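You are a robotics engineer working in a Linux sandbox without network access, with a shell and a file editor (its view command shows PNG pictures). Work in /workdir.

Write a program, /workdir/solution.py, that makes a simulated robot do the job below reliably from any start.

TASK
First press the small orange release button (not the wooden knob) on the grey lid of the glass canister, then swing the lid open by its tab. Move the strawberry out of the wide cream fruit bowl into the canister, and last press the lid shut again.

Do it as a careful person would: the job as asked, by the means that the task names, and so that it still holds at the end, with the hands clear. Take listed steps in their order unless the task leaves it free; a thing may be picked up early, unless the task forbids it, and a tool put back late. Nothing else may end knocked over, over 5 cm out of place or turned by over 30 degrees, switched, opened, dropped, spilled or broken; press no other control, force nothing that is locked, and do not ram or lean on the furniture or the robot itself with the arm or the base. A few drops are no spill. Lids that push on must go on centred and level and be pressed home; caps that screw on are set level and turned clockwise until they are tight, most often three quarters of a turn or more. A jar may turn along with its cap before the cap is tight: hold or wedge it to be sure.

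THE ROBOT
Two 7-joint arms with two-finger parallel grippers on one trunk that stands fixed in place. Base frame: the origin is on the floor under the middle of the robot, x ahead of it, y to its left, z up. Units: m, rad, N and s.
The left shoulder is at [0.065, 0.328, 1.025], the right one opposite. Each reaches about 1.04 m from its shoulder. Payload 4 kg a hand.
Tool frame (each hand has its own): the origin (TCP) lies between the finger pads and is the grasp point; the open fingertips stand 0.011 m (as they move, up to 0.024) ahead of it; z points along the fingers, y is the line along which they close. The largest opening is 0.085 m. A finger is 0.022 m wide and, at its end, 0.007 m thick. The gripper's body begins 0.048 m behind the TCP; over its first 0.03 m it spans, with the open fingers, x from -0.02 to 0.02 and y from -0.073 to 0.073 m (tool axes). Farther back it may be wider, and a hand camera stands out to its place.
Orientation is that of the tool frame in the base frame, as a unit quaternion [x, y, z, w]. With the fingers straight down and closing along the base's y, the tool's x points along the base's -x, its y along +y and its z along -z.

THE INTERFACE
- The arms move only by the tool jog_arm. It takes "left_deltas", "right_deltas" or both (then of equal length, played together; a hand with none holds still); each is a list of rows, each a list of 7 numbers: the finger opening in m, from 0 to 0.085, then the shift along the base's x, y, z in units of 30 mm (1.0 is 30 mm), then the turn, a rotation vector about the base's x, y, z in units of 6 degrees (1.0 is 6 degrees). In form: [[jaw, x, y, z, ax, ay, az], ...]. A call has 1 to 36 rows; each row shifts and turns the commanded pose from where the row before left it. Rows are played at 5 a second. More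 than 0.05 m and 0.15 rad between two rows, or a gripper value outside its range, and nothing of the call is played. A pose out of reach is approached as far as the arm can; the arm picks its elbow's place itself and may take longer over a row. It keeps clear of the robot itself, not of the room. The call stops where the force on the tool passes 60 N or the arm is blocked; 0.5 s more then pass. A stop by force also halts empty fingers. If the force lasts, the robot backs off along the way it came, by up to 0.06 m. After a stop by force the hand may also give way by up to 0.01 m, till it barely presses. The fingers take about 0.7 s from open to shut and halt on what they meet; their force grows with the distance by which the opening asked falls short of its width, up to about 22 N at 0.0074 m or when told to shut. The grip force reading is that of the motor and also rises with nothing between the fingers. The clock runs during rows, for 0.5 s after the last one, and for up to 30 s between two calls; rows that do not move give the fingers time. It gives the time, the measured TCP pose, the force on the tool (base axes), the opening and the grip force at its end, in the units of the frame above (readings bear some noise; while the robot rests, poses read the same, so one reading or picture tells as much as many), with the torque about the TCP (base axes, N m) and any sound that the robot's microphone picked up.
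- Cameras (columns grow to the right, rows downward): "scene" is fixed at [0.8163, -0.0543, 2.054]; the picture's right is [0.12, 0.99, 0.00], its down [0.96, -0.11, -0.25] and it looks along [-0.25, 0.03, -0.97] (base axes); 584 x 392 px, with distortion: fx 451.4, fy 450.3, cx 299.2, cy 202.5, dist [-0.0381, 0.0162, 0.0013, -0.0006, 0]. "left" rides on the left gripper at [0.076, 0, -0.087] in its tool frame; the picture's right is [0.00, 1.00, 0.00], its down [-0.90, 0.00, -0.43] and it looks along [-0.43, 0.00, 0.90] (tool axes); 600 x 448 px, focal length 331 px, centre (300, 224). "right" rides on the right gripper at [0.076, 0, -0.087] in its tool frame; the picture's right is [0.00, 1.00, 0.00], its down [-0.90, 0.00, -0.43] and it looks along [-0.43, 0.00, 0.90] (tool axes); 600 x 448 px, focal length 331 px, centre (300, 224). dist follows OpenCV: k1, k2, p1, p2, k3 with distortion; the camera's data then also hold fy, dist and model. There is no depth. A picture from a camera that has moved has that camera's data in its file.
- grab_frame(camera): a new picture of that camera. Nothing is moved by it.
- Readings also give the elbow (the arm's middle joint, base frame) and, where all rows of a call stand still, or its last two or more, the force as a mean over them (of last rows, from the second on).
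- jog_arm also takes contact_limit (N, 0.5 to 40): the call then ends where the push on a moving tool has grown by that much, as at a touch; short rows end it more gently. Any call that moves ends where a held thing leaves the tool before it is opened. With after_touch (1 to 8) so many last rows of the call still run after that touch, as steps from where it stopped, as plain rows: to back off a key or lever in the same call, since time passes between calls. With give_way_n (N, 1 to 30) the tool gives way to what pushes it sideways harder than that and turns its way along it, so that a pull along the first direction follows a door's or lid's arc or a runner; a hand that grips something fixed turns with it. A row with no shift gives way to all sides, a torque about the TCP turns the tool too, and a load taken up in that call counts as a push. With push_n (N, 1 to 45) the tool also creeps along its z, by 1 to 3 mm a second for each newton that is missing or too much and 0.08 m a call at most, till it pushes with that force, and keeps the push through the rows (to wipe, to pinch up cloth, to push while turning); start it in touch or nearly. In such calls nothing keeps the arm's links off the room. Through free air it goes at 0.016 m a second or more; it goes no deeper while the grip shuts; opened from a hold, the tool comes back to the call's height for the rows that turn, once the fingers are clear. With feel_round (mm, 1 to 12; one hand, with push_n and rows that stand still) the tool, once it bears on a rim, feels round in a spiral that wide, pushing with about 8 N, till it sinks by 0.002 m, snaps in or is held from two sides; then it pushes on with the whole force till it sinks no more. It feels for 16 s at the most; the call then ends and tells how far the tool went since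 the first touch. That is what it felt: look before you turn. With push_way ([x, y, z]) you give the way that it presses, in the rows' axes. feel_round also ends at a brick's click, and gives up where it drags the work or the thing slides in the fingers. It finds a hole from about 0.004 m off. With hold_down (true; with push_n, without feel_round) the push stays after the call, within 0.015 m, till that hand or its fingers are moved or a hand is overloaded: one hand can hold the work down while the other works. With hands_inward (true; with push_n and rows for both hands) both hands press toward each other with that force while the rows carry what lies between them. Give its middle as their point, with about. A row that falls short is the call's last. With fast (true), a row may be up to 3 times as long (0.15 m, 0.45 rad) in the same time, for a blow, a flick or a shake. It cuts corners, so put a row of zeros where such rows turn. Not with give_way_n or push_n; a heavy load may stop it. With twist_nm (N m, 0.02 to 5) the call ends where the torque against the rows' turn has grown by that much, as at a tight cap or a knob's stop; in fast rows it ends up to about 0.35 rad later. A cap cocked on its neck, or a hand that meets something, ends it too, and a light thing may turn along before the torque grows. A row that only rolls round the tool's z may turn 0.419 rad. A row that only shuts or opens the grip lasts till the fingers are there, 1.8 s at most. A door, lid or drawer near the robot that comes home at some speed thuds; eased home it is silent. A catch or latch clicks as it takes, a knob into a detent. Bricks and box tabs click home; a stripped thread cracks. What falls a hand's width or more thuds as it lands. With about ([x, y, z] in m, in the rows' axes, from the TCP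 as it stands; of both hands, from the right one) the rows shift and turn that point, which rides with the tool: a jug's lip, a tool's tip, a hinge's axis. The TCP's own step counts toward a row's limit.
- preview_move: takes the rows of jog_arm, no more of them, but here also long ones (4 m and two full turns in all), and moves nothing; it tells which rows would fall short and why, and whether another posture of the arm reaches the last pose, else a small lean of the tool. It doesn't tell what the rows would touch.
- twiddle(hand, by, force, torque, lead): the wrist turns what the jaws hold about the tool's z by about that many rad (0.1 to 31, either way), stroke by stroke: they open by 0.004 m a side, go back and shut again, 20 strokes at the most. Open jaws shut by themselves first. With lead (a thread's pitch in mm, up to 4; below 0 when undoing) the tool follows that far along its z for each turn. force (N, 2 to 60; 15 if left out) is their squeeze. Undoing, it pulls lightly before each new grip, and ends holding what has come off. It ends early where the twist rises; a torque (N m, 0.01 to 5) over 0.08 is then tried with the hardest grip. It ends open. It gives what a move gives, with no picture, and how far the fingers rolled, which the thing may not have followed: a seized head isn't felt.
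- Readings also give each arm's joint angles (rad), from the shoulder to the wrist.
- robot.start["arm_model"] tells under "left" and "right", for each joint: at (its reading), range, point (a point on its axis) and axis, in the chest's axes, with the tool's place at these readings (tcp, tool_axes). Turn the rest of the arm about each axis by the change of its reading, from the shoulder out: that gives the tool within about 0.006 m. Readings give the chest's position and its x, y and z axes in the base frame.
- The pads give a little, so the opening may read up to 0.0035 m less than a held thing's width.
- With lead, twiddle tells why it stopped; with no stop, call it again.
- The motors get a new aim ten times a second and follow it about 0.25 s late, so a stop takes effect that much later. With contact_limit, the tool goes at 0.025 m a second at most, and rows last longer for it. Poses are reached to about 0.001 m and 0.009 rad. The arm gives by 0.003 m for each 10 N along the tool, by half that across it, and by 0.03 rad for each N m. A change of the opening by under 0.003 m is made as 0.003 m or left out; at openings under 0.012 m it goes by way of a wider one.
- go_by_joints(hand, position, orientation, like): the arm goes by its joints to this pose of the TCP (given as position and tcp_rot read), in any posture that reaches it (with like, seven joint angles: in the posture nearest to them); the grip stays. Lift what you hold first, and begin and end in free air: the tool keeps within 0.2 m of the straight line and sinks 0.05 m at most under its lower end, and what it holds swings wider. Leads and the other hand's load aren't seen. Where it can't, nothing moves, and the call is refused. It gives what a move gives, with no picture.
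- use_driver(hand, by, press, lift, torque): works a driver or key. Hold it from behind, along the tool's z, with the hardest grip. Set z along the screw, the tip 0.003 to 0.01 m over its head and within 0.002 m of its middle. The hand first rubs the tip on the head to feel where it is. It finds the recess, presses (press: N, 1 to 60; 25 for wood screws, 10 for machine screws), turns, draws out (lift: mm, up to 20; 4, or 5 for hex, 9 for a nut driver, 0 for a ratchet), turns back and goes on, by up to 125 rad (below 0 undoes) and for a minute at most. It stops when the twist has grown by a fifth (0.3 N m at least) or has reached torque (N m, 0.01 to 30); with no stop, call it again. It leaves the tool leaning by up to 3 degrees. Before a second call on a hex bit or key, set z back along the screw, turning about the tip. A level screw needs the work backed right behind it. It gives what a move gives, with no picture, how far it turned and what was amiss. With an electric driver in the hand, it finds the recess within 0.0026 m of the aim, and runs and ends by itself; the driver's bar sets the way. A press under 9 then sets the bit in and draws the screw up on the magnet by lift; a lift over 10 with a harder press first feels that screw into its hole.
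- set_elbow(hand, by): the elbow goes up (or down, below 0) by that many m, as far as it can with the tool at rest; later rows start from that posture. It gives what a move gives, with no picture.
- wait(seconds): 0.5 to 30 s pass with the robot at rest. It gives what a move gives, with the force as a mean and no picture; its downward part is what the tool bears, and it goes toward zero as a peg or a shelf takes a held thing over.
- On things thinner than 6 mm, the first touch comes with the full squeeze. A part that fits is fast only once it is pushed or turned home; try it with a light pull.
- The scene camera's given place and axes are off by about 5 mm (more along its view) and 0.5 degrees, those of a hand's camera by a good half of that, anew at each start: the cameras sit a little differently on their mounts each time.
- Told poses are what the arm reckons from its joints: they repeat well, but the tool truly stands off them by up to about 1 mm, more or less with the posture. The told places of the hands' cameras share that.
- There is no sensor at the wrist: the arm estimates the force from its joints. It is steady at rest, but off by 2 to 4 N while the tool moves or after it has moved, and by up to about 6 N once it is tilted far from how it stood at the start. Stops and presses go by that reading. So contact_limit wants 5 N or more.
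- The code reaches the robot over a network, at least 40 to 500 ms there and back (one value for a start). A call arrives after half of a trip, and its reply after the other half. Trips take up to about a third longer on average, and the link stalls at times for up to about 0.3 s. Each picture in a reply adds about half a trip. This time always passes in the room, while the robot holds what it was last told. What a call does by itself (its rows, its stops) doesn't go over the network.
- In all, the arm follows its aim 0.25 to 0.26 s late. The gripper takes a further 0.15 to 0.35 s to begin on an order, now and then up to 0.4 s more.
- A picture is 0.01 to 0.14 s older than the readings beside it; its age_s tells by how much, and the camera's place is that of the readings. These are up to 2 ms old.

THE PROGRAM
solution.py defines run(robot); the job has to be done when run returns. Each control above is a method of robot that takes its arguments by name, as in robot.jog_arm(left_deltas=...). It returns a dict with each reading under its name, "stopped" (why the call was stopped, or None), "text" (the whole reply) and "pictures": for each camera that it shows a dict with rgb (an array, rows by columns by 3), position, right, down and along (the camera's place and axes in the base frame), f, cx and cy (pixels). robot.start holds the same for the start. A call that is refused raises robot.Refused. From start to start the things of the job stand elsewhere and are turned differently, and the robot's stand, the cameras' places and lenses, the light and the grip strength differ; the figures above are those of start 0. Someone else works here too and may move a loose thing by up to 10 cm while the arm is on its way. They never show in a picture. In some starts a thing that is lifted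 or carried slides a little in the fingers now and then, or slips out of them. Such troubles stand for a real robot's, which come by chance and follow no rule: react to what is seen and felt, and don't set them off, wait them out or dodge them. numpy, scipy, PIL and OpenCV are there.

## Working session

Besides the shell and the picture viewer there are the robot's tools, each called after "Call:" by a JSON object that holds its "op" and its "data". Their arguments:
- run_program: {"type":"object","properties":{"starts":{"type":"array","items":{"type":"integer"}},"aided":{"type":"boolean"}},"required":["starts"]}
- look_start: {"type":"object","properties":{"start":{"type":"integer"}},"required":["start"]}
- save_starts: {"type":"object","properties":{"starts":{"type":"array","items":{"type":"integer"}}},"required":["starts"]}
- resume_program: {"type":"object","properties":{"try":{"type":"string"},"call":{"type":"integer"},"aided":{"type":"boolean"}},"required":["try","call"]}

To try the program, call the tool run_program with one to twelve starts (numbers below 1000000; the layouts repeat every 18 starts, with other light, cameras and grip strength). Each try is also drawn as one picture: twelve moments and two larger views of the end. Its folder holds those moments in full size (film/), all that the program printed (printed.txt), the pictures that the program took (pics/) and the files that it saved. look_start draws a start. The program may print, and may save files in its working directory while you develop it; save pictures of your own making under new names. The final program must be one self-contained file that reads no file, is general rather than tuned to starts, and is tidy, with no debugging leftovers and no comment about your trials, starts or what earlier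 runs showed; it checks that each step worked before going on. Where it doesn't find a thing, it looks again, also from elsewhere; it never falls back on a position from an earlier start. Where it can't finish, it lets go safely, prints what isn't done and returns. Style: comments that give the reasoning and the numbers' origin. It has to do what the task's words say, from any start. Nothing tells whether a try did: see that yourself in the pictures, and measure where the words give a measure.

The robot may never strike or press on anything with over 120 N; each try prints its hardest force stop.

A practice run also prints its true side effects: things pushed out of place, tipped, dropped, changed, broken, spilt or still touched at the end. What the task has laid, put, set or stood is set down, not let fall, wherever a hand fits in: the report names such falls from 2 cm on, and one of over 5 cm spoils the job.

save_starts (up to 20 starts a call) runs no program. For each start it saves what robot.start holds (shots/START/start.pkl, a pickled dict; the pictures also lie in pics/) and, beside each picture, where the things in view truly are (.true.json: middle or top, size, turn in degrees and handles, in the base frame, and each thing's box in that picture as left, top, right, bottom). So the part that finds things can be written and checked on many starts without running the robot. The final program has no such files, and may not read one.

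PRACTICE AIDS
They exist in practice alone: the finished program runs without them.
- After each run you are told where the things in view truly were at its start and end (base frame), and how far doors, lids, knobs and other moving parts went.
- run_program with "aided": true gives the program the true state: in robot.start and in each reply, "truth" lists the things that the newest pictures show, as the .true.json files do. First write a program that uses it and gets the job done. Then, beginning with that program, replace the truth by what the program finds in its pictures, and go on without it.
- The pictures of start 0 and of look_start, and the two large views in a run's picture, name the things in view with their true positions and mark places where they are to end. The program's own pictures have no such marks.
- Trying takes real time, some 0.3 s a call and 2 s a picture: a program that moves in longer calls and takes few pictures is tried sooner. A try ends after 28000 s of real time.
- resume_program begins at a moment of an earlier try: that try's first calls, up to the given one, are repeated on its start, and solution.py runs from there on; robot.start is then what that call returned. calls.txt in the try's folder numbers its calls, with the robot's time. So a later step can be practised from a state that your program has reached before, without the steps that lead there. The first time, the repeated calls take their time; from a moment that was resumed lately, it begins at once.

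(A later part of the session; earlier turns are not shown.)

```bash
cd /workdir; cat src/g_job.py; cat dev/debug.py
```

```text
SAME_PLACE = 0.015  # a plan is shifted along with its thing up to this far, and made anew beyond
SHUT_SPOTS = [(0.048, 0.0, LID_TOP), (0.042, -0.02, LID_TOP)]  # over the catch, yet inside the glass's foot
ON_CATCH = rad(2.6)  # an unlatched lid rests on its catch at this angle; pictures tell angles to about half a degree
OPEN_ENOUGH = rad(88)  # from here on the lid stays up by itself
TRIES = 5


class Job:
    def __init__(self, robot):
        self.world = World()
        self.arms = Arm(robot, "left"), Arm(robot, "right")
        self.arms[0].other, self.arms[1].other = self.arms[::-1]
        self.eyes = Eyes(robot, self.arms, self.world)
        self.carrier = None  # the arm that has the berry

    # ---- getting about

    def travel(self, arm, goal):
        """Short hops keep the arm on the straight joint runs that were checked."""
        arm.goal = goal
        for via in plan_route(self.world, arm, goal):
            hops = int(np.abs(via - arm.q).max() / 0.6) + 1
            for q in np.linspace(arm.q, via, hops + 1)[1:]:
                arm.hop(q)

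    def watch(self, arm, avoid=NOTHING, **wishes):
        plan = plan_view(self.world, arm, self.world.middle, np.vstack([avoid, arm.other.balls()]), **wishes)
        self.travel(arm, cheapest([plan], "a view of the canister").q[0])
        if arm is not self.carrier:
            arm.grip(OPEN)

    def stand_back(self):
        """The nearer hand goes first, since it may be in the other's way."""
        for arm in sorted(self.arms, key=lambda arm: np.linalg.norm(arm.position - self.world.middle)):
            self.watch(arm)

    def go(self, plan, opening):
        """To a plan's first pose, while the other hand keeps out of the way with its camera on the canister."""
        arm, other = plan.arm, plan.arm.other
        busy = arm.balls(plan.q).reshape(-1, 4)
        x, y, z = (self.world.middle - other.position) @ other.axes
        if np.hypot(x, y) > 0.06 or z < 0.15 or ball_gap(other.balls(), busy) < ARM_GAP:
            self.watch(other, busy)
        self.travel(arm, plan.q[0])
        arm.grip(opening)

    def close_in(self, plan, look, stages):
        """Look again from the first poses of a plan. False, with the hand backed off, if the thing has moved."""
        origin = anchor = plan.anchor()
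        for stage in range(stages):
            if stage:
                plan.arm.move(plan.position[stage])
            try:
                look()
            except Trouble:
                plan.arm.move(plan.position[0])
                raise
            drift, anchor = plan.anchor() - anchor, plan.anchor()
            if np.linalg.norm(anchor - origin) > SAME_PLACE:
                log('MOVED', 1000 * (anchor - origin))
                plan.arm.move(plan.position[0])
                return False
            plan.position = plan.position + drift
        return True

    def approach(self, planner, opening, look, stages=2):
        for _ in range(TRIES):
            plan = planner()
            self.go(plan, opening)
            if self.close_in(plan, look, stages):
                return plan
        raise Trouble("what the hand was after kept moving")

    def either_arm(self, planner, what, *arguments):
        return lambda: cheapest([planner(self.world, arm, *arguments) for arm in self.arms], what)

    # ---- touching the lid

    @contextmanager
    def pressing(self, plan, force, hold=False):
        """Press on the spot that the fingertips hover over; whatever happens, they leave it afterwards."""
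        try:
            plan.arm.move(plan.position[-1] + 0.004 * UP, step=0.006)
            plan.arm.push_down(force, 15, hold)
            log('press', force, 'off', 1000 * (plan.arm.position - plan.position[-1]) @ self.world.lid()[1], 'F', plan.arm.force)
            yield
        finally:
            # The arm gives by about 1 mm a newton, so it rises by a fixed way before its place is read again.
            plan.arm.shift((0.008 + 0.001 * force) * UP)
            plan.arm.move(plan.position[0] + 0.015 * UP, step=0.02)

    def press_till_click(self, spots, what, force):
        plan = self.approach(self.either_arm(plan_press, what, spots), SHUT, self.eyes.look_at_canister)
        clicks = plan.arm.clicks
        with self.pressing(plan, force):
            clicked = plan.arm.clicks > clicks
        return clicked

    @contextmanager
    def forking(self, plan):
        """Take the tab between the fingers; whatever happens, they leave it afterwards."""
        def pose(back):
            position, axes = fork_poses(self.world, plan.fork, [self.world.angle])
            return position[0] - back * axes[0][:, 2], axes[0]

        try:
            plan.arm.move(*pose(0.045))
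            plan.arm.move(*pose(0.0), step=0.008)
            plan.arm.grip(FORK_NARROW)
            yield
        finally:
            plan.arm.grip(FORK_WIDE)
            plan.arm.move(*pose(STANDOFF))

    def swing(self, plan, end, step):
        angles = np.linspace(self.world.angle, end, int(abs(end - self.world.angle) / step) + 2)
        plan.arm.trace(*fork_poses(self.world, plan.fork, angles))
        self.world.angle = end

    def lift_tab(self, plan):
        """Raise the tab degree by degree till the catch lets go, which makes no sound.

        A tab that is well up under little load is free. Latched, it gets as high only by tipping the held canister,
        and that takes over 10 N.
        """
        arm = plan.arm
        start, height, at_rest = self.world.angle, arm.position[2], arm.force[2]
        for degrees in range(1, 17):
            self.swing(plan, start + rad(degrees), rad(2))
            rise = arm.position[2] - height - arm.opening / 2 + LID_PARTS["tab"][1][2]
            # Both readings are rough; the grip's motor shows 0.45 of what bears on one finger.
            load = (at_rest - arm.force[2] + arm.squeeze / 0.45) / 2
            log('lift', degrees, 'rise', round(1000 * rise, 1), 'load', round(load, 1), 'Fz', round(at_rest - arm.force[2], 1), 'sq', arm.squeeze, 'w', arm.opening, 'hold', arm.other.force)
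            if rise > 0.009 and load < 8.5:
                return
            if rise > 0.013 or load > 25:
                break
        self.swing(plan, start, rad(1))
        raise Trouble("the catch did not let go")

    def unlatch(self, force):
        """One hand holds the canister down while the other lifts the lid out of its catch and lays it on it."""
        for _ in range(TRIES):
            pair = plan_unlatch(self.world, self.arms)
            self.go(pair.fork, FORK_WIDE)
            pair.hold.arm.grip(SHUT)
            self.travel(pair.hold.arm, pair.hold.q[0])
            if self.close_in(pair.hold, self.eyes.look_at_canister, 2):
                break
        else:
            raise Trouble("the canister kept moving")
        with self.forking(pair.fork):
            with self.pressing(pair.hold, force, hold=True):
                self.lift_tab(pair.fork)
            self.swing(pair.fork, ON_CATCH, rad(1))
        self.eyes.look_at_canister()

    def swing_lid(self, end):
        plan = self.approach(self.either_arm(plan_fork, "the tab", end), FORK_WIDE, self.eyes.look_at_canister, 1)
        with self.forking(plan):
            self.swing(plan, max(end, rad(12)), rad(3))
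            if end < self.world.angle:
                self.swing(plan, end, rad(1))  # eased down on its catch
        self.eyes.look_at_canister()

    # ---- handling the berry

    def plan_carry(self):
        picks = []
        for arm in self.arms:
            pick = plan_pick(self.world, arm)
            drop = pick and plan_drop(self.world, arm)
            if drop:
                pick.cost += drop.cost / 3
                picks.append(pick)
        return cheapest(picks, "the strawberry")

    def check_hold(self):
        if not self.eyes.berry_in_hand(self.carrier):
            self.carrier = None
            raise Trouble("the strawberry is not between the fingers")

    def pick_berry(self):
        plan = self.pick = self.approach(self.plan_carry, BERRY_WIDE, self.eyes.look_at_berry)
        try:
            plan.arm.move(plan.position[-1], step=0.006)
            self.carrier = plan.arm
            # On its side the berry may be wider between the pads than upright.
            plan.arm.grip(np.clip(self.world.berry_width, BERRY_WIDTH, BERRY_HEIGHT) - BERRY_SQUEEZE)
            log('grip', plan.arm.jaw, plan.arm.opening, plan.arm.squeeze, plan.arm.force)
        finally:
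            plan.arm.move(plan.position[0], step=0.01)
        self.check_hold()

    def set_down(self, plan):
        """Along a plan to its end, let go of the berry there, and come back."""
        arm = plan.arm
        try:
            arm.move(plan.position[-1], step=0.005)
            log('in', arm.force, arm.opening, arm.squeeze)
            arm.grip(arm.jaw + BERRY_SQUEEZE + 0.003)
            self.carrier = None
        finally:
            arm.move(plan.position[0], step=0.01)

    # ---- the steps; tries counts the earlier attempts at a step

    def survey(self, tries):
        """The scene camera shows roughly where things are; then the hands look closely, each in three poses."""
        if tries and self.world.centre is None:
            for arm in self.arms:  # higher up and turned inward, the hands' cameras see more of the room
                arm.move(arm.position + 0.06 * UP, turn(EZ, -0.2 * arm.chain.outward) @ arm.axes)
        views = self.eyes.shoot()
        self.eyes.discover_canister(views)
        self.eyes.report('discover')
        for roll, back in ((rad(60), 0.3), (rad(-60), 0.18), (0.0, 0.18)):
            for arm in self.arms:
                self.watch(arm, best_roll=roll * arm.chain.outward, best_back=back)
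            views += self.eyes.shoot(CAMERAS if roll == 0 else CAMERAS[1:])
        self.eyes.calibrate(views)
        self.eyes.find_berry(views)
        self.eyes.find_bowl(views)
        self.eyes.report('survey')

    def press_button(self, tries):
        if not self.press_till_click([BUTTON_TOP], "the button", 16 + 6 * tries):
            raise Trouble("the button did not click")

    def open_lid(self, tries):
        if self.world.angle < ON_CATCH / 2:
            self.unlatch(min(38 + 7 * tries, 45))
            if self.world.angle < ON_CATCH / 2:
                raise Trouble("the lid is still latched")
        if self.world.angle < OPEN_ENOUGH:
            self.swing_lid(WIDE_OPEN)
            if self.world.angle < OPEN_ENOUGH:
                raise Trouble("the lid is not wide open")

    def move_berry(self, tries):
        if self.carrier and not self.eyes.berry_in_hand(self.carrier):
            self.carrier = None
        if not self.carrier:
            self.eyes.look_at_berry()
            if self.world.in_glass(self.world.berry):
                return
            self.open_lid(tries)
            self.pick_berry()
        arm = self.carrier
        self.eyes.look_at_canister()
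        plan = self.approach(lambda: cheapest([plan_drop(self.world, arm)], "the canister's mouth"), arm.jaw,
                             self.eyes.look_at_canister)
        self.check_hold()
        self.set_down(plan)
        self.eyes.look_at_berry()
        if not self.world.in_glass(self.world.berry):
            raise Trouble("the strawberry is not in the canister")

    def shut_lid(self, tries):
        self.eyes.look_at_canister()
        if self.world.angle > 2 * ON_CATCH:
            self.swing_lid(ON_CATCH)
            if self.world.angle > 2 * ON_CATCH:
                raise Trouble("the lid is not down")
        clicked = self.press_till_click(SHUT_SPOTS, "the lid", min(30 + 8 * tries, 45))
        self.eyes.look_at_canister()
        if self.world.angle > (ON_CATCH if clicked else ON_CATCH / 3):
            raise Trouble("the lid is not latched")

    def attempt(self, step):
        """After trouble both hands look anew from other places, and the step goes on from what they see."""
        for tries in range(TRIES):
            try:
                if tries and self.world.bowl is not None:
                    self.stand_back()
                    self.eyes.look_at_canister()
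                step(tries)
                return True
            except Trouble as trouble:
                print(f"Trouble: {trouble}.")
                log('TROUBLE', trouble)
                for arm in self.arms:
                    arm.shunned += [] if arm.goal is None else [arm.goal]
        return False

    def finish(self):
        """A berry that is still held goes back where it was taken; then the hands clear away."""
        try:
            if self.carrier:
                self.go(self.pick, self.carrier.jaw)
                self.set_down(self.pick)
            if self.world.centre is not None:
                self.stand_back()
        except Trouble as trouble:
            print(f"The hands stay where they are: {trouble}.")


def run(robot):
    job = Job(robot)
    steps = [(job.survey, "find the things"), (job.press_button, "press the release button"),
             (job.open_lid, "open the lid"), (job.move_berry, "put the strawberry into the canister"),
             (job.shut_lid, "press the lid shut")]
    while steps and job.attempt(steps[0][0]):
        log('DONE', steps[0][1])
        steps.pop(0)
    job.finish()
    print("Not done: " + ", ".join(name for _, name in steps) + "." if steps else "Done.")
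import pickle
np.set_printoptions(precision=3,suppress=True,linewidth=220)
def log(*a):
    with open('log.txt','a') as f: print(*a,file=f)
NCALL=[0]
def log_reply(side,method,reply):
    NCALL[0]+=1
    x=[l for l in reply['text'].split('\n') if l and not l.startswith(('left_','right_','chest','clock')) and 'joints allow' not in l]
    if x or reply['stopped']: log('   R',side,method,reply.get('clock'),reply['stopped'],x)
_shoot=Eyes.shoot; LOOKS=[]; TRUTH={}
def shoot(s,cameras=CAMERAS):
    rb=s.robot
    class P:
        def grab_frame(_,camera):
            r=rb.grab_frame(camera=camera)
            for t in r.get('truth',[]): TRUTH[t['name']]=t
            LOOKS.append(dict(tag='look',cam=camera,truth=r.get('truth',[]),mount=s.mounts[camera].copy(),state=None if s.world.centre is None else s.world.state,bowl=s.world.bowl,berry=s.world.berry,pic={k:v for k,v in r['pictures'][camera].items() if k!='rgb'},arms={a.side:dict(q=a.q,position=a.position,axes=a.axes,opening=a.opening,jaw=a.jaw) for a in s.arms}))
            return r
    s.robot=P()
    try: return _shoot(s,cameras)
    finally:
        s.robot=rb; pickle.dump(LOOKS,open('looks.pkl','wb'))
        if len(LOOKS)<=3: pickle.dump({k:v for k,v in rb.start.items() if k!='pictures'},open('start.pkl','wb'))
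Eyes.shoot=shoot
def report(s,tag):
    w=s.world; out=['  S',tag,len(LOOKS),w.centre.round(4),np.degrees([w.yaw,w.angle]).round(1),'bowl',w.bowl,'berry',w.berry]
    if TRUTH.get('canister lid'):
        lid=TRUTH['canister lid']; u=np.cross(UP,lid['axis']); yaw=np.arctan2(u[1],u[0]); c=np.array(lid['centre'])-lid_frame(np.zeros(3),yaw,rad(lid['now']))[0]
        out+=['ERR',(1000*(w.centre-c)).round(1),round(np.degrees((w.yaw-yaw+np.pi)%(2*np.pi)-np.pi),1),round(np.degrees(w.angle)-lid['now'],1)]
        if tag!='canister' and w.berry is not None: out+=['berry',(1000*(w.berry-TRUTH['hulled strawberry']['centre'])).round(1)]
    log(*out)
Eyes.report=report
```

```bash
cd /workdir; for s in 216 220; do echo "=== $s"; cut -c1-260 runs/020_start$s/log.txt; done
```

```text
=== 216
  S discover 3 [0.678 0.086 1.047] [-77.5   0. ] bowl None berry None ERR [ 2.7 -5.5 -7.8] -0.2 0.0
calibrate [86, 0, 0, 127, 141, 154, 195, 84, 178, 196] [90, 0, 0, 138, 155, 166, 213, 90, 200, 209] {'scene': array([ 2.2, -1.7, -1.5,  4.7,  7.2, -0.7]), 'left': array([-0.5,  2.5, -8.8,  1.3, -1.8,  0.1]), 'right': array([-0.4,  2.4,  2.4, -2.4,  1.2, -3.2])
berries [(np.float64(1.04), array([ 0.891, -0.043,  0.936]), np.float64(25.0)), (np.float64(0.56), array([ 0.89 , -0.045,  0.936]), np.float64(27.0)), (np.float64(1.42), array([ 0.886, -0.039,  0.936]), np.float64(29.1)), (np.float64(1.04), array([ 0.89 , -0.0
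bowl score 3.07 -0.53
  S survey 10 [0.674 0.093 1.054] [-77.6  -0. ] bowl [ 0.937 -0.087] berry [ 0.887 -0.045  0.936] ERR [-1.3  1.5 -0.8] -0.2 -0.0 berry [-6.   0.3 -0.3]
DONE find the things
fit [73, 179, 139] [78, 201, 152]
bowl score 1.18 1.15
  S canister 13 [0.674 0.094 1.054] [-77.7   0.1] bowl [ 0.938 -0.088] berry [ 0.887 -0.045  0.936] ERR [-1.1  1.6 -0.8] -0.4 0.1
fit [38, 133, 125] [44, 156, 132]
bowl score 0.95 0.94
  S canister 16 [0.674 0.094 1.054] [-78.   0.] bowl [ 0.938 -0.088] berry [ 0.887 -0.045  0.936] ERR [-1.3  1.8 -0.8] -0.7 0.0
   R right jog_arm 73.1 None ['heard: click']
press 16 off [ 0.021 -0.344 -2.914] F [ 0.3 -1.  15.8]
DONE press the release button
fit [86, 169, 75] [92, 185, 151]
bowl score 0.88 0.87
  S canister 19 [0.674 0.093 1.054] [-77.5  -0.1] bowl [ 0.939 -0.087] berry [ 0.887 -0.045  0.936] ERR [-1.1  0.9 -0.8] -0.2 -0.1
fit [75, 184, 86] [79, 211, 138]
bowl score 0.85 0.85
  S canister 22 [0.674 0.093 1.054] [-77.6   0. ] bowl [ 0.938 -0.087] berry [ 0.887 -0.045  0.936] ERR [-1.2  1.2 -0.8] -0.3 0.0
press 38 off [ 0.064 -0.875 -0.94 ] F [-8.5  4.3 37. ]
lift 1 rise -1.8 load 0.7 Fz 1.2 sq 0.1 w 0.0139 hold [-8.6  4.5 37.2]
lift 2 rise -0.2 load 1.9 Fz 2.9 sq 0.4 w 0.0139 hold [-8.7  4.5 37.1]
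lift 3 rise 0.3 load 5.7 Fz 7.1 sq 1.9 w 0.0151 hold [-8.6  4.4 37.4]
lift 4 rise 2.5 load 9.1 Fz 9.9 sq 3.7 w 0.016 hold [-8.1  6.  37.8]
lift 5 rise 8.5 load 3.3 Fz 3.1 sq 1.6 w 0.0148 hold [-8.5  6.1 37.4]
lift 6 rise 10.8 load 3.0 Fz 3.4 sq 1.2 w 0.0148 hold [-8.9  6.3 38.6]
fit [88, 171, 77] [95, 190, 142]
bowl score 0.92 0.91
  S canister 25 [0.674 0.093 1.054] [-77.3   2.5] bowl [ 0.939 -0.087] berry [ 0.887 -0.045  0.936] ERR [-0.9  1.1 -0.7] 0.1 -0.1
fit [87, 86, 126] [95, 122, 137]
bowl score 0.85 0.84
  S canister 28 [0.674 0.093 1.054] [-77.3   2.4] bowl [ 0.938 -0.087] berry [ 0.887 -0.045  0.936] ERR [-0.6  1.3 -0.7] 0.1 -0.2
fit [53, 100, 71] [59, 129, 88]
bowl score 1.1 1.09
  S canister 31 [0.675 0.09  1.054] [-77.1  96.3] bowl [ 0.937 -0.087] berry [ 0.887 -0.045  0.936] ERR [ 0.5 -1.7 -1.4] 0.3 -0.3
DONE open the lid
bowl score 1.1 1.08
berries [(np.float64(1.04), array([ 0.89 , -0.043,  0.936]), np.float64(25.0)), (np.float64(0.52), array([ 0.888, -0.044,  0.936]), np.float64(28.5)), (np.float64(1.38), array([ 0.892, -0.048,  0.936]), np.float64(25.2))]
  S berry 34 [0.675 0.09  1.054] [-77.1  96.3] bowl [ 0.936 -0.088] berry [ 0.888 -0.044  0.936] ERR [ 0.5 -1.7 -1.4] 0.3 -0.3 berry [-5.   1.2 -0.3]
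bowl score 0.71 0.68
berries [(np.float64(2.04), array([ 0.89 , -0.043,  0.936]), np.float64(25.0)), (np.float64(0.57), array([ 0.89 , -0.043,  0.936]), np.float64(24.0)), (np.float64(0.2), array([ 0.892, -0.044,  0.936]), np.float64(25.6))]
  S berry 37 [0.675 0.09  1.054] [-77.1  96.3] bowl [ 0.936 -0.087] berry [ 0.892 -0.044  0.936] ERR [ 0.5 -1.7 -1.4] 0.3 -0.3 berry [-1.3  0.9 -0.3]
bowl score 0.6 0.59
berries [(np.float64(1.02), array([ 0.943, -0.021,  0.936]), np.float64(24.6)), (np.float64(0.58), array([ 0.941, -0.02 ,  0.936]), np.float64(26.2)), (np.float64(0.16), array([ 0.942, -0.022,  0.936]), np.float64(26.5))]
  S berry 40 [0.675 0.09  1.054] [-77.1  96.3] bowl [ 0.936 -0.087] berry [ 0.942 -0.022  0.936] ERR [ 0.5 -1.7 -1.4] 0.3 -0.3 berry [-2.8 -0.6 -0.3]
MOVED [54.204 22.199  0.   ]
bowl score 0.98 0.97
berries [(np.float64(1.02), array([ 0.943, -0.021,  0.936]), np.float64(24.6)), (np.float64(0.58), array([ 0.941, -0.019,  0.936]), np.float64(24.4)), (np.float64(0.2), array([ 0.942, -0.022,  0.936]), np.float64(26.3))]
  S berry 43 [0.675 0.09  1.054] [-77.1  96.3] bowl [ 0.936 -0.088] berry [ 0.942 -0.022  0.936] ERR [ 0.5 -1.7 -1.4] 0.3 -0.3 berry [-3.3 -0.8 -0.3]
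bowl score 0.85 0.84
berries [(np.float64(2.02), array([ 0.943, -0.021,  0.936]), np.float64(24.6)), (np.float64(1.57), array([ 0.935, -0.013,  0.936]), np.float64(22.5)), (np.float64(0.16), array([ 0.942, -0.021,  0.936]), np.float64(25.9))]
  S berry 46 [0.675 0.09  1.054] [-77.1  96.3] bowl [ 0.936 -0.088] berry [ 0.942 -0.021  0.936] ERR [ 0.5 -1.7 -1.4] 0.3 -0.3 berry [-2.7 -0.4 -0.3]
grip 0.027000000000000003 0.0275 1.6 [ 2.9  1.5 -0.6]
in hand [(array([-1.153, -0.567]), array([27.69 , 26.567]))] 0.0275 1.4
fit [54, 165, 0] [58, 192, 0]
bowl score 1.04 1.04
  S canister 50 [0.675 0.091 1.054] [-77.2  96.6] bowl [ 0.936 -0.087] berry [ 0.942 -0.021  0.936] ERR [ 0.1 -1.4 -1.4] 0.2 -0.0
fit [43, 169, 43] [47, 191, 47]
bowl score 0.78 0.78
  S canister 53 [0.675 0.091 1.054] [-77.1  96.4] bowl [ 0.936 -0.087] berry [ 0.942 -0.021  0.936] ERR [ 0.1 -0.6 -1.4] 0.2 -0.2
fit [42, 157, 39] [46, 179, 86]
bowl score 0.68 0.68
  S canister 56 [0.675 0.091 1.054] [-77.2  96.5] bowl [ 0.936 -0.088] berry [ 0.942 -0.021  0.936] ERR [ 0.  -0.8 -1.4] 0.1 -0.1
in hand [(array([-0.227, -0.183]), array([30.697, 25.456]))] 0.0275 1.6
in [2.7 0.3 1.3] 0.0275 0.7
bowl score 0.76 0.76
berries [(np.float64(1.1), array([0.685, 0.103, 0.936]), np.float64(26.4)), (np.float64(0.27), array([0.684, 0.105, 0.936]), np.float64(26.9))]
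  S berry 60 [0.675 0.091 1.054] [-77.2  96.5] bowl [ 0.936 -0.088] berry [0.684 0.105 0.936] ERR [-1.9  0.3 -1.5] -0.5 -0.4 berry [-1.  -0.3  1.7]
DONE put the strawberry into the canister
fit [44, 164, 42] [50, 187, 48]
bowl score 0.77 0.77
  S canister 63 [0.676 0.09  1.054] [-76.9  96.6] bowl [ 0.936 -0.087] berry [0.684 0.105 0.936] ERR [-1.1 -0.6 -1.5] -0.2 -0.3
TROUBLE no arm can get at a view of the canister
fit [55, 178, 113] [56, 196, 127]
bowl score 0.89 0.85
  S canister 66 [0.675 0.09  1.054] [-77.1  96.9] bowl [ 0.937 -0.088] berry [0.684 0.105 0.936] ERR [-1.3 -1.1 -1.5] -0.5 -0.0
fit [55, 177, 112] [60, 195, 127]
bowl score 0.92 0.92
  S canister 69 [0.675 0.09  1.054] [-77.1  96.9] bowl [ 0.937 -0.087] berry [0.684 0.105 0.936] ERR [-1.4 -1.1 -1.5] -0.5 0.0
fit [54, 98, 90] [60, 121, 101]
bowl score 1.03 0.99
  S canister 72 [0.676 0.089 1.054] [-76.8  96.5] bowl [ 0.939 -0.087] berry [0.684 0.105 0.936] ERR [-1.1 -1.6 -1.5] -0.2 -0.4
fit [87, 88, 123] [96, 125, 148]
bowl score 0.78 0.77
  S canister 75 [0.675 0.092 1.054] [-77.    2.4] bowl [ 0.939 -0.087] berry [0.684 0.105 0.936] ERR [-1.1  1.2 -0.7] -0.3 -0.2
fit [78, 164, 224] [88, 181, 238]
bowl score 1.25 1.2
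  S canister 78 [0.675 0.092 1.054] [-77.1   2.7] bowl [ 0.937 -0.086] berry [0.684 0.105 0.936] ERR [-0.7  1.7 -0.7] -0.4 0.1
fit [50, 142, 229] [59, 157, 242]
bowl score 1.18 1.17
  S canister 81 [0.675 0.092 1.054] [-77.    2.7] bowl [ 0.937 -0.087] berry [0.684 0.105 0.936] ERR [-0.7  1.6 -0.7] -0.4 0.1
   R right jog_arm 303.6 stopped in row 15 (right hand): the arm was blocked; the commanded pose is now the measured one ['heard: click', 'stops so far: 1', 'stopped in row 15 (right hand): the arm was blocked; the commanded pose is now the measured one']
   R right jog_arm 305.2 None ['stops so far: 1']
   R right jog_arm 306.3 None ['stops so far: 1']
TROUBLE the right arm was stopped: stopped in row 15 (right hand): the arm was blocked; the commanded pose is now the measured one
   R right go_by_joints 308.4 None ['stops so far: 1']
   R right go_by_joints 310.4 None ['stops so far: 1']
   R right jog_arm 312.3 None ['stops so far: 1']
   R left go_by_joints 314.1 None ['stops so far: 1']
   R left go_by_joints 315.7 None ['stops so far: 1']
fit [88, 152, 190] [95, 169, 206]
bowl score 1.35 1.29
  S canister 84 [0.675 0.092 1.054] [-76.9   0. ] bowl [ 0.936 -0.088] berry [0.684 0.105 0.936] ERR [-1.   1.1 -0.8] -0.2 0.0
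fit [86, 150, 187] [95, 167, 206]
bowl score 1.34 1.33
  S canister 87 [0.675 0.092 1.054] [-76.8  -0. ] bowl [ 0.936 -0.087] berry [0.684 0.105 0.936] ERR [-1.1  1.2 -0.8] -0.2 -0.0
   R right go_by_joints 323.2 None ['stops so far: 1']
   R right jog_arm 325.0 None ['stops so far: 1']
fit [87, 151, 200] [95, 168, 227]
bowl score 1.35 1.34
  S canister 90 [0.675 0.092 1.054] [-77.    0.1] bowl [ 0.937 -0.087] berry [0.684 0.105 0.936] ERR [-0.9  1.3 -0.8] -0.4 0.1
   R right jog_arm 329.0 None ['stops so far: 1']
fit [61, 131, 190] [70, 146, 224]
bowl score 1.06 1.05
  S canister 93 [0.675 0.092 1.054] [-77.    0.1] bowl [ 0.937 -0.087] berry [0.684 0.105 0.936] ERR [-1.   1.2 -0.8] -0.4 0.1
   R right jog_arm 332.2 None ['stops so far: 1']
   R right jog_arm 336.3 stopped in row 15 (right hand): the arm was blocked; the commanded pose is now the measured one ['stops so far: 2', 'stopped in row 15 (right hand): the arm was blocked; the commanded pose is now the measured one']
   R right jog_arm 337.9 None ['stops so far: 2']
   R right jog_arm 339.1 None ['stops so far: 2']
TROUBLE the right arm was stopped: stopped in row 15 (right hand): the arm was blocked; the commanded pose is now the measured one
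   R right go_by_joints 341.6 None ['stops so far: 2']
   R right jog_arm 343.5 None ['stops so far: 2']
   R left go_by_joints 345.5 None ['stops so far: 2']
   R left go_by_joints 347.4 None ['stops so far: 2']
   R left go_by_joints 349.3 None ['stops so far: 2']
fit [87, 152, 186] [95, 170, 205]
bowl score 1.4 1.39
  S canister 96 [0.675 0.092 1.054] [-76.9  -0. ] bowl [ 0.936 -0.088] berry [0.684 0.105 0.936] ERR [-1.1  1.1 -0.8] -0.2 -0.0
fit [86, 151, 186] [95, 170, 205]
bowl score 1.4 1.39
  S canister 99 [0.675 0.092 1.054] [-76.8  -0. ] bowl [ 0.936 -0.088] berry [0.684 0.105 0.936] ERR [-1.1  1.1 -0.8] -0.1 -0.0
   R right go_by_joints 356.9 None ['stops so far: 2']
   R right go_by_joints 359.2 None ['stops so far: 2']
   R left go_by_joints 361.3 None ['stops so far: 2']
   R left go_by_joints 363.4 None ['stops so far: 2']
   R left go_by_joints 365.3 None ['stops so far: 2']
   R left go_by_joints 367.4 None ['stops so far: 2']
   R left go_by_joints 369.4 None ['stops so far: 2']
   R left jog_arm 371.4 None ['stops so far: 2']
fit [78, 219, 112] [86, 231, 122]
bowl score 1.1 1.08
  S canister 102 [0.675 0.091 1.054] [-76.9   0.1] bowl [ 0.937 -0.087] berry [0.684 0.105 0.936] ERR [-1.1  0.4 -0.8] -0.2 0.1
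   R left jog_arm 375.3 None ['stops so far: 2']
fit [54, 213, 71] [60, 233, 78]
bowl score 1.04 1.04
  S canister 105 [0.675 0.091 1.054] [-76.9   0.2] bowl [ 0.938 -0.087] berry [0.684 0.105 0.936] ERR [-0.9  0.3 -0.8] -0.2 0.2
   R left jog_arm 378.7 None ['stops so far: 2']
   R left jog_arm 382.2 None ['stops so far: 2']
press 45 off [ 0.386 -1.475 -0.799] F [-7.4  5.2 45.3]
   R left jog_arm 383.8 None ['stops so far: 2']
   R left jog_arm 385.2 None ['stops so far: 2']
fit [81, 216, 117] [86, 222, 124]
bowl score 1.13 1.13
  S canister 108 [0.675 0.091 1.054] [-76.8   0.1] bowl [ 0.937 -0.087] berry [0.684 0.105 0.936] ERR [-1.1  0.4 -0.8] -0.2 0.1
DONE press the lid shut
   R left go_by_joints 389.6 None ['stops so far: 2']
   R left go_by_joints 391.7 None ['stops so far: 2']
   R left go_by_joints 393.5 None ['stops so far: 2']
   R left go_by_joints 395.3 None ['stops so far: 2']
   R left jog_arm 397.2 None ['stops so far: 2']
   R right go_by_joints 399.3 None ['stops so far: 2']
=== 220
  S discover 3 [ 0.598 -0.058  1.058] [-166.8    0. ] bowl None berry None ERR [4.9 2.1 3.1] -0.2 0.0
calibrate [94, 0, 0, 136, 145, 177, 184, 94, 182, 199] [107, 0, 0, 152, 150, 187, 199, 107, 201, 203] {'scene': array([ 1.6, -0.2,  3. , -0.2,  3.5, -0.9]), 'left': array([ 0.5,  0.2, -3.9,  3.3,  1.5,  2.1]), 'right': array([-1.5, -3.1, -0.6,  1.2,  0.9,  2.8
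berries [(np.float64(1.11), array([0.818, 0.099, 0.936]), np.float64(25.5)), (np.float64(0.57), array([0.819, 0.102, 0.936]), np.float64(27.5)), (np.float64(0.63), array([0.819, 0.099, 0.936]), np.float64(30.5)), (np.float64(0.48), array([0.816, 0.097, 0.936])
bowl score 3.53 -0.56
  S survey 10 [ 0.594 -0.059  1.054] [-166.5    0. ] bowl [0.88  0.102] berry [0.817 0.101 0.936] ERR [ 1.   0.9 -0.9] 0.1 0.0 berry [-4.2  0.9 -0.4]
DONE find the things
fit [80, 182, 232] [91, 201, 251]
bowl score 1.44 1.43
  S canister 13 [ 0.594 -0.059  1.054] [-166.6    0. ] bowl [0.88  0.102] berry [0.817 0.101 0.936] ERR [ 1.   0.8 -0.9] 0.1 0.0
fit [52, 169, 247] [62, 184, 262]
bowl score 1.33 1.33
  S canister 16 [ 0.594 -0.059  1.054] [-166.6    0. ] bowl [0.88  0.102] berry [0.817 0.101 0.936] ERR [ 1.1  0.9 -0.9] 0.1 0.0
   R right jog_arm 72.7 None ['heard: click']
press 16 off [ 0.637 -0.216 -2.034] F [-2.8 -2.9 15.9]
DONE press the release button
fit [95, 191, 88] [106, 204, 146]
bowl score 0.76 0.75
  S canister 19 [ 0.594 -0.059  1.054] [-166.6    0.1] bowl [0.88  0.102] berry [0.817 0.101 0.936] ERR [ 0.9  0.9 -0.9] 0.0 0.1
fit [75, 222, 80] [85, 229, 118]
bowl score 0.67 0.67
  S canister 22 [ 0.594 -0.059  1.054] [-166.7    0.1] bowl [0.88  0.102] berry [0.817 0.101 0.936] ERR [ 0.8  0.8 -0.9] -0.1 0.1
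press 38 off [-1.074  0.13  -0.437] F [-0.2  4.4 38. ]
lift 1 rise -1.9 load 0.4 Fz 0.5 sq 0.1 w 0.0139 hold [ 0.4  4.  38. ]
lift 2 rise 0.6 load 0.7 Fz 1.2 sq 0.1 w 0.0139 hold [ 0.4  4.  37.9]
lift 3 rise 2.9 load 3.0 Fz 4.3 sq 0.8 w 0.0139 hold [ 1.6  3.4 37.7]
lift 4 rise 4.2 load 6.8 Fz 7.4 sq 2.8 w 0.0143 hold [ 3.1  2.3 37.5]
lift 5 rise 5.3 load 8.9 Fz 10.4 sq 3.3 w 0.0149 hold [ 4.2  2.6 37. ]
lift 6 rise 10.7 load 1.9 Fz 2.3 sq 0.7 w 0.0139 hold [ 2.   3.8 37.6]
fit [97, 200, 88] [108, 210, 146]
bowl score 0.73 0.72
  S canister 25 [ 0.594 -0.06   1.054] [-166.6    2.6] bowl [0.881 0.102] berry [0.817 0.101 0.936] ERR [ 1.   1.3 -1. ] 0.1 0.1
TROUBLE the left arm refused a move: it found no way there; nothing moved
fit [96, 184, 188] [108, 193, 204]
bowl score 1.68 1.67
  S canister 28 [ 0.594 -0.059  1.054] [-166.6    2.6] bowl [0.88  0.102] berry [0.817 0.101 0.936] ERR [ 1.   1.6 -1. ] 0.1 0.1
fit [94, 65, 189] [108, 132, 202]
bowl score 1.66 1.65
  S canister 31 [ 0.594 -0.059  1.054] [-166.7    2.5] bowl [0.88  0.102] berry [0.817 0.101 0.936] ERR [ 0.9  1.9 -1. ] -0.0 -0.0
fit [53, 98, 96] [60, 133, 104]
bowl score 1.02 1.01
  S canister 34 [ 0.592 -0.06   1.054] [-166.2   96.5] bowl [0.879 0.102] berry [0.817 0.101 0.936] ERR [-0.4  0.4 -1.6] 0.4 -0.2
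DONE open the lid
bowl score 1.06 1.06
berries [(np.float64(1.11), array([0.818, 0.099, 0.936]), np.float64(25.5))]
  S berry 37 [ 0.592 -0.06   1.054] [-166.2   96.5] bowl [0.879 0.102] berry [0.818 0.099 0.936] ERR [-0.4  0.4 -1.6] 0.4 -0.2 berry [-2.7 -0.8 -0.4]
bowl score 1.1 1.09
berries [(np.float64(0.21), array([0.821, 0.1  , 0.936]), np.float64(25.6))]
  S berry 40 [ 0.592 -0.06   1.054] [-166.2   96.5] bowl [0.879 0.102] berry [0.821 0.1   0.936] ERR [-0.4  0.4 -1.6] 0.4 -0.2 berry [ 0.4  0.4 -0.4]
bowl score 0.93 0.93
berries [(np.float64(0.16), array([0.822, 0.1  , 0.936]), np.float64(26.1))]
  S berry 43 [ 0.592 -0.06   1.054] [-166.2   96.5] bowl [0.879 0.102] berry [0.822 0.1   0.936] ERR [-0.4  0.4 -1.6] 0.4 -0.2 berry [ 1.  -0.  -0.4]
grip 0.027000000000000003 0.0276 2.1 [-0.3 -0.2  1.3]
in hand [(array([-0.612, -1.994]), array([28.1  , 25.329]))] 0.0276 2.0
fit [58, 0, 91] [66, 0, 105]
bowl score 1.08 1.08
  S canister 47 [ 0.592 -0.06   1.054] [-166.1   96.2] bowl [0.879 0.102] berry [0.822 0.1   0.936] ERR [-0.3  0.9 -1.6] 0.6 -0.5
fit [47, 38, 91] [54, 50, 99]
bowl score 1.15 1.14
  S canister 50 [ 0.592 -0.06   1.054] [-166.3   96.1] bowl [0.878 0.101] berry [0.822 0.1   0.936] ERR [ 0.   0.7 -1.6] 0.4 -0.6
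fit [46, 32, 70] [54, 80, 80]
bowl score 1.22 1.16
  S canister 53 [ 0.592 -0.06   1.054] [-166.3   96.3] bowl [0.88  0.102] berry [0.822 0.1   0.936] ERR [-0.1  0.7 -1.6] 0.3 -0.4
in hand [(array([-0.788, -0.729]), array([27.375, 27.771]))] 0.0276 1.8
in [-0.3 -1.   0.5] 0.0276 2.3
bowl score 1.22 1.21
berries [(np.float64(0.28), array([ 0.592, -0.092,  0.936]), np.float64(30.9))]
  S berry 57 [ 0.592 -0.06   1.054] [-166.3   96.3] bowl [0.879 0.102] berry [ 0.592 -0.092  0.936] ERR [-0.1  0.7 -1.6] 0.3 -0.4 berry [-0.2  3.6  3.6]
DONE put the strawberry into the canister
fit [48, 37, 90] [55, 51, 99]
bowl score 1.16 1.16
  S canister 60 [ 0.592 -0.06   1.054] [-166.3   96.2] bowl [0.879 0.102] berry [ 0.592 -0.092  0.936] ERR [-0.1  0.7 -1.6] 0.4 -0.5
fit [53, 74, 94] [62, 119, 104]
bowl score 1.09 1.09
  S canister 63 [ 0.592 -0.059  1.054] [-166.7   96.6] bowl [0.879 0.102] berry [ 0.592 -0.092  0.936] ERR [-0.5  1.4 -1.6] -0.0 -0.1
fit [95, 58, 188] [108, 137, 204]
bowl score 1.64 1.64
  S canister 66 [ 0.594 -0.059  1.054] [-166.4    2.8] bowl [0.88  0.102] berry [ 0.592 -0.092  0.936] ERR [ 0.9  1.5 -0.9] 0.2 0.2
fit [48, 184, 195] [56, 194, 206]
bowl score 1.2 1.16
  S canister 69 [ 0.594 -0.059  1.054] [-166.3    2.6] bowl [0.881 0.102] berry [ 0.592 -0.092  0.936] ERR [ 1.2  1.6 -0.9] 0.3 -0.0
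fit [36, 153, 137] [39, 163, 161]
bowl score 1.1 1.09
  S canister 72 [ 0.594 -0.059  1.054] [-166.5    2.7] bowl [0.881 0.102] berry [ 0.592 -0.092  0.936] ERR [ 1.3  1.7 -0.9] 0.2 0.1
   R right jog_arm 290.9 None ['heard: click']
press 30 off [ 0.497  0.43  -5.371] F [-7.8 -5.2 29.7]
fit [46, 181, 195] [54, 194, 203]
bowl score 1.21 1.2
  S canister 75 [ 0.594 -0.059  1.054] [-166.4    0. ] bowl [0.881 0.102] berry [ 0.592 -0.092  0.936] ERR [ 1.2  1.6 -0.9] 0.2 0.0
DONE press the lid shut
```

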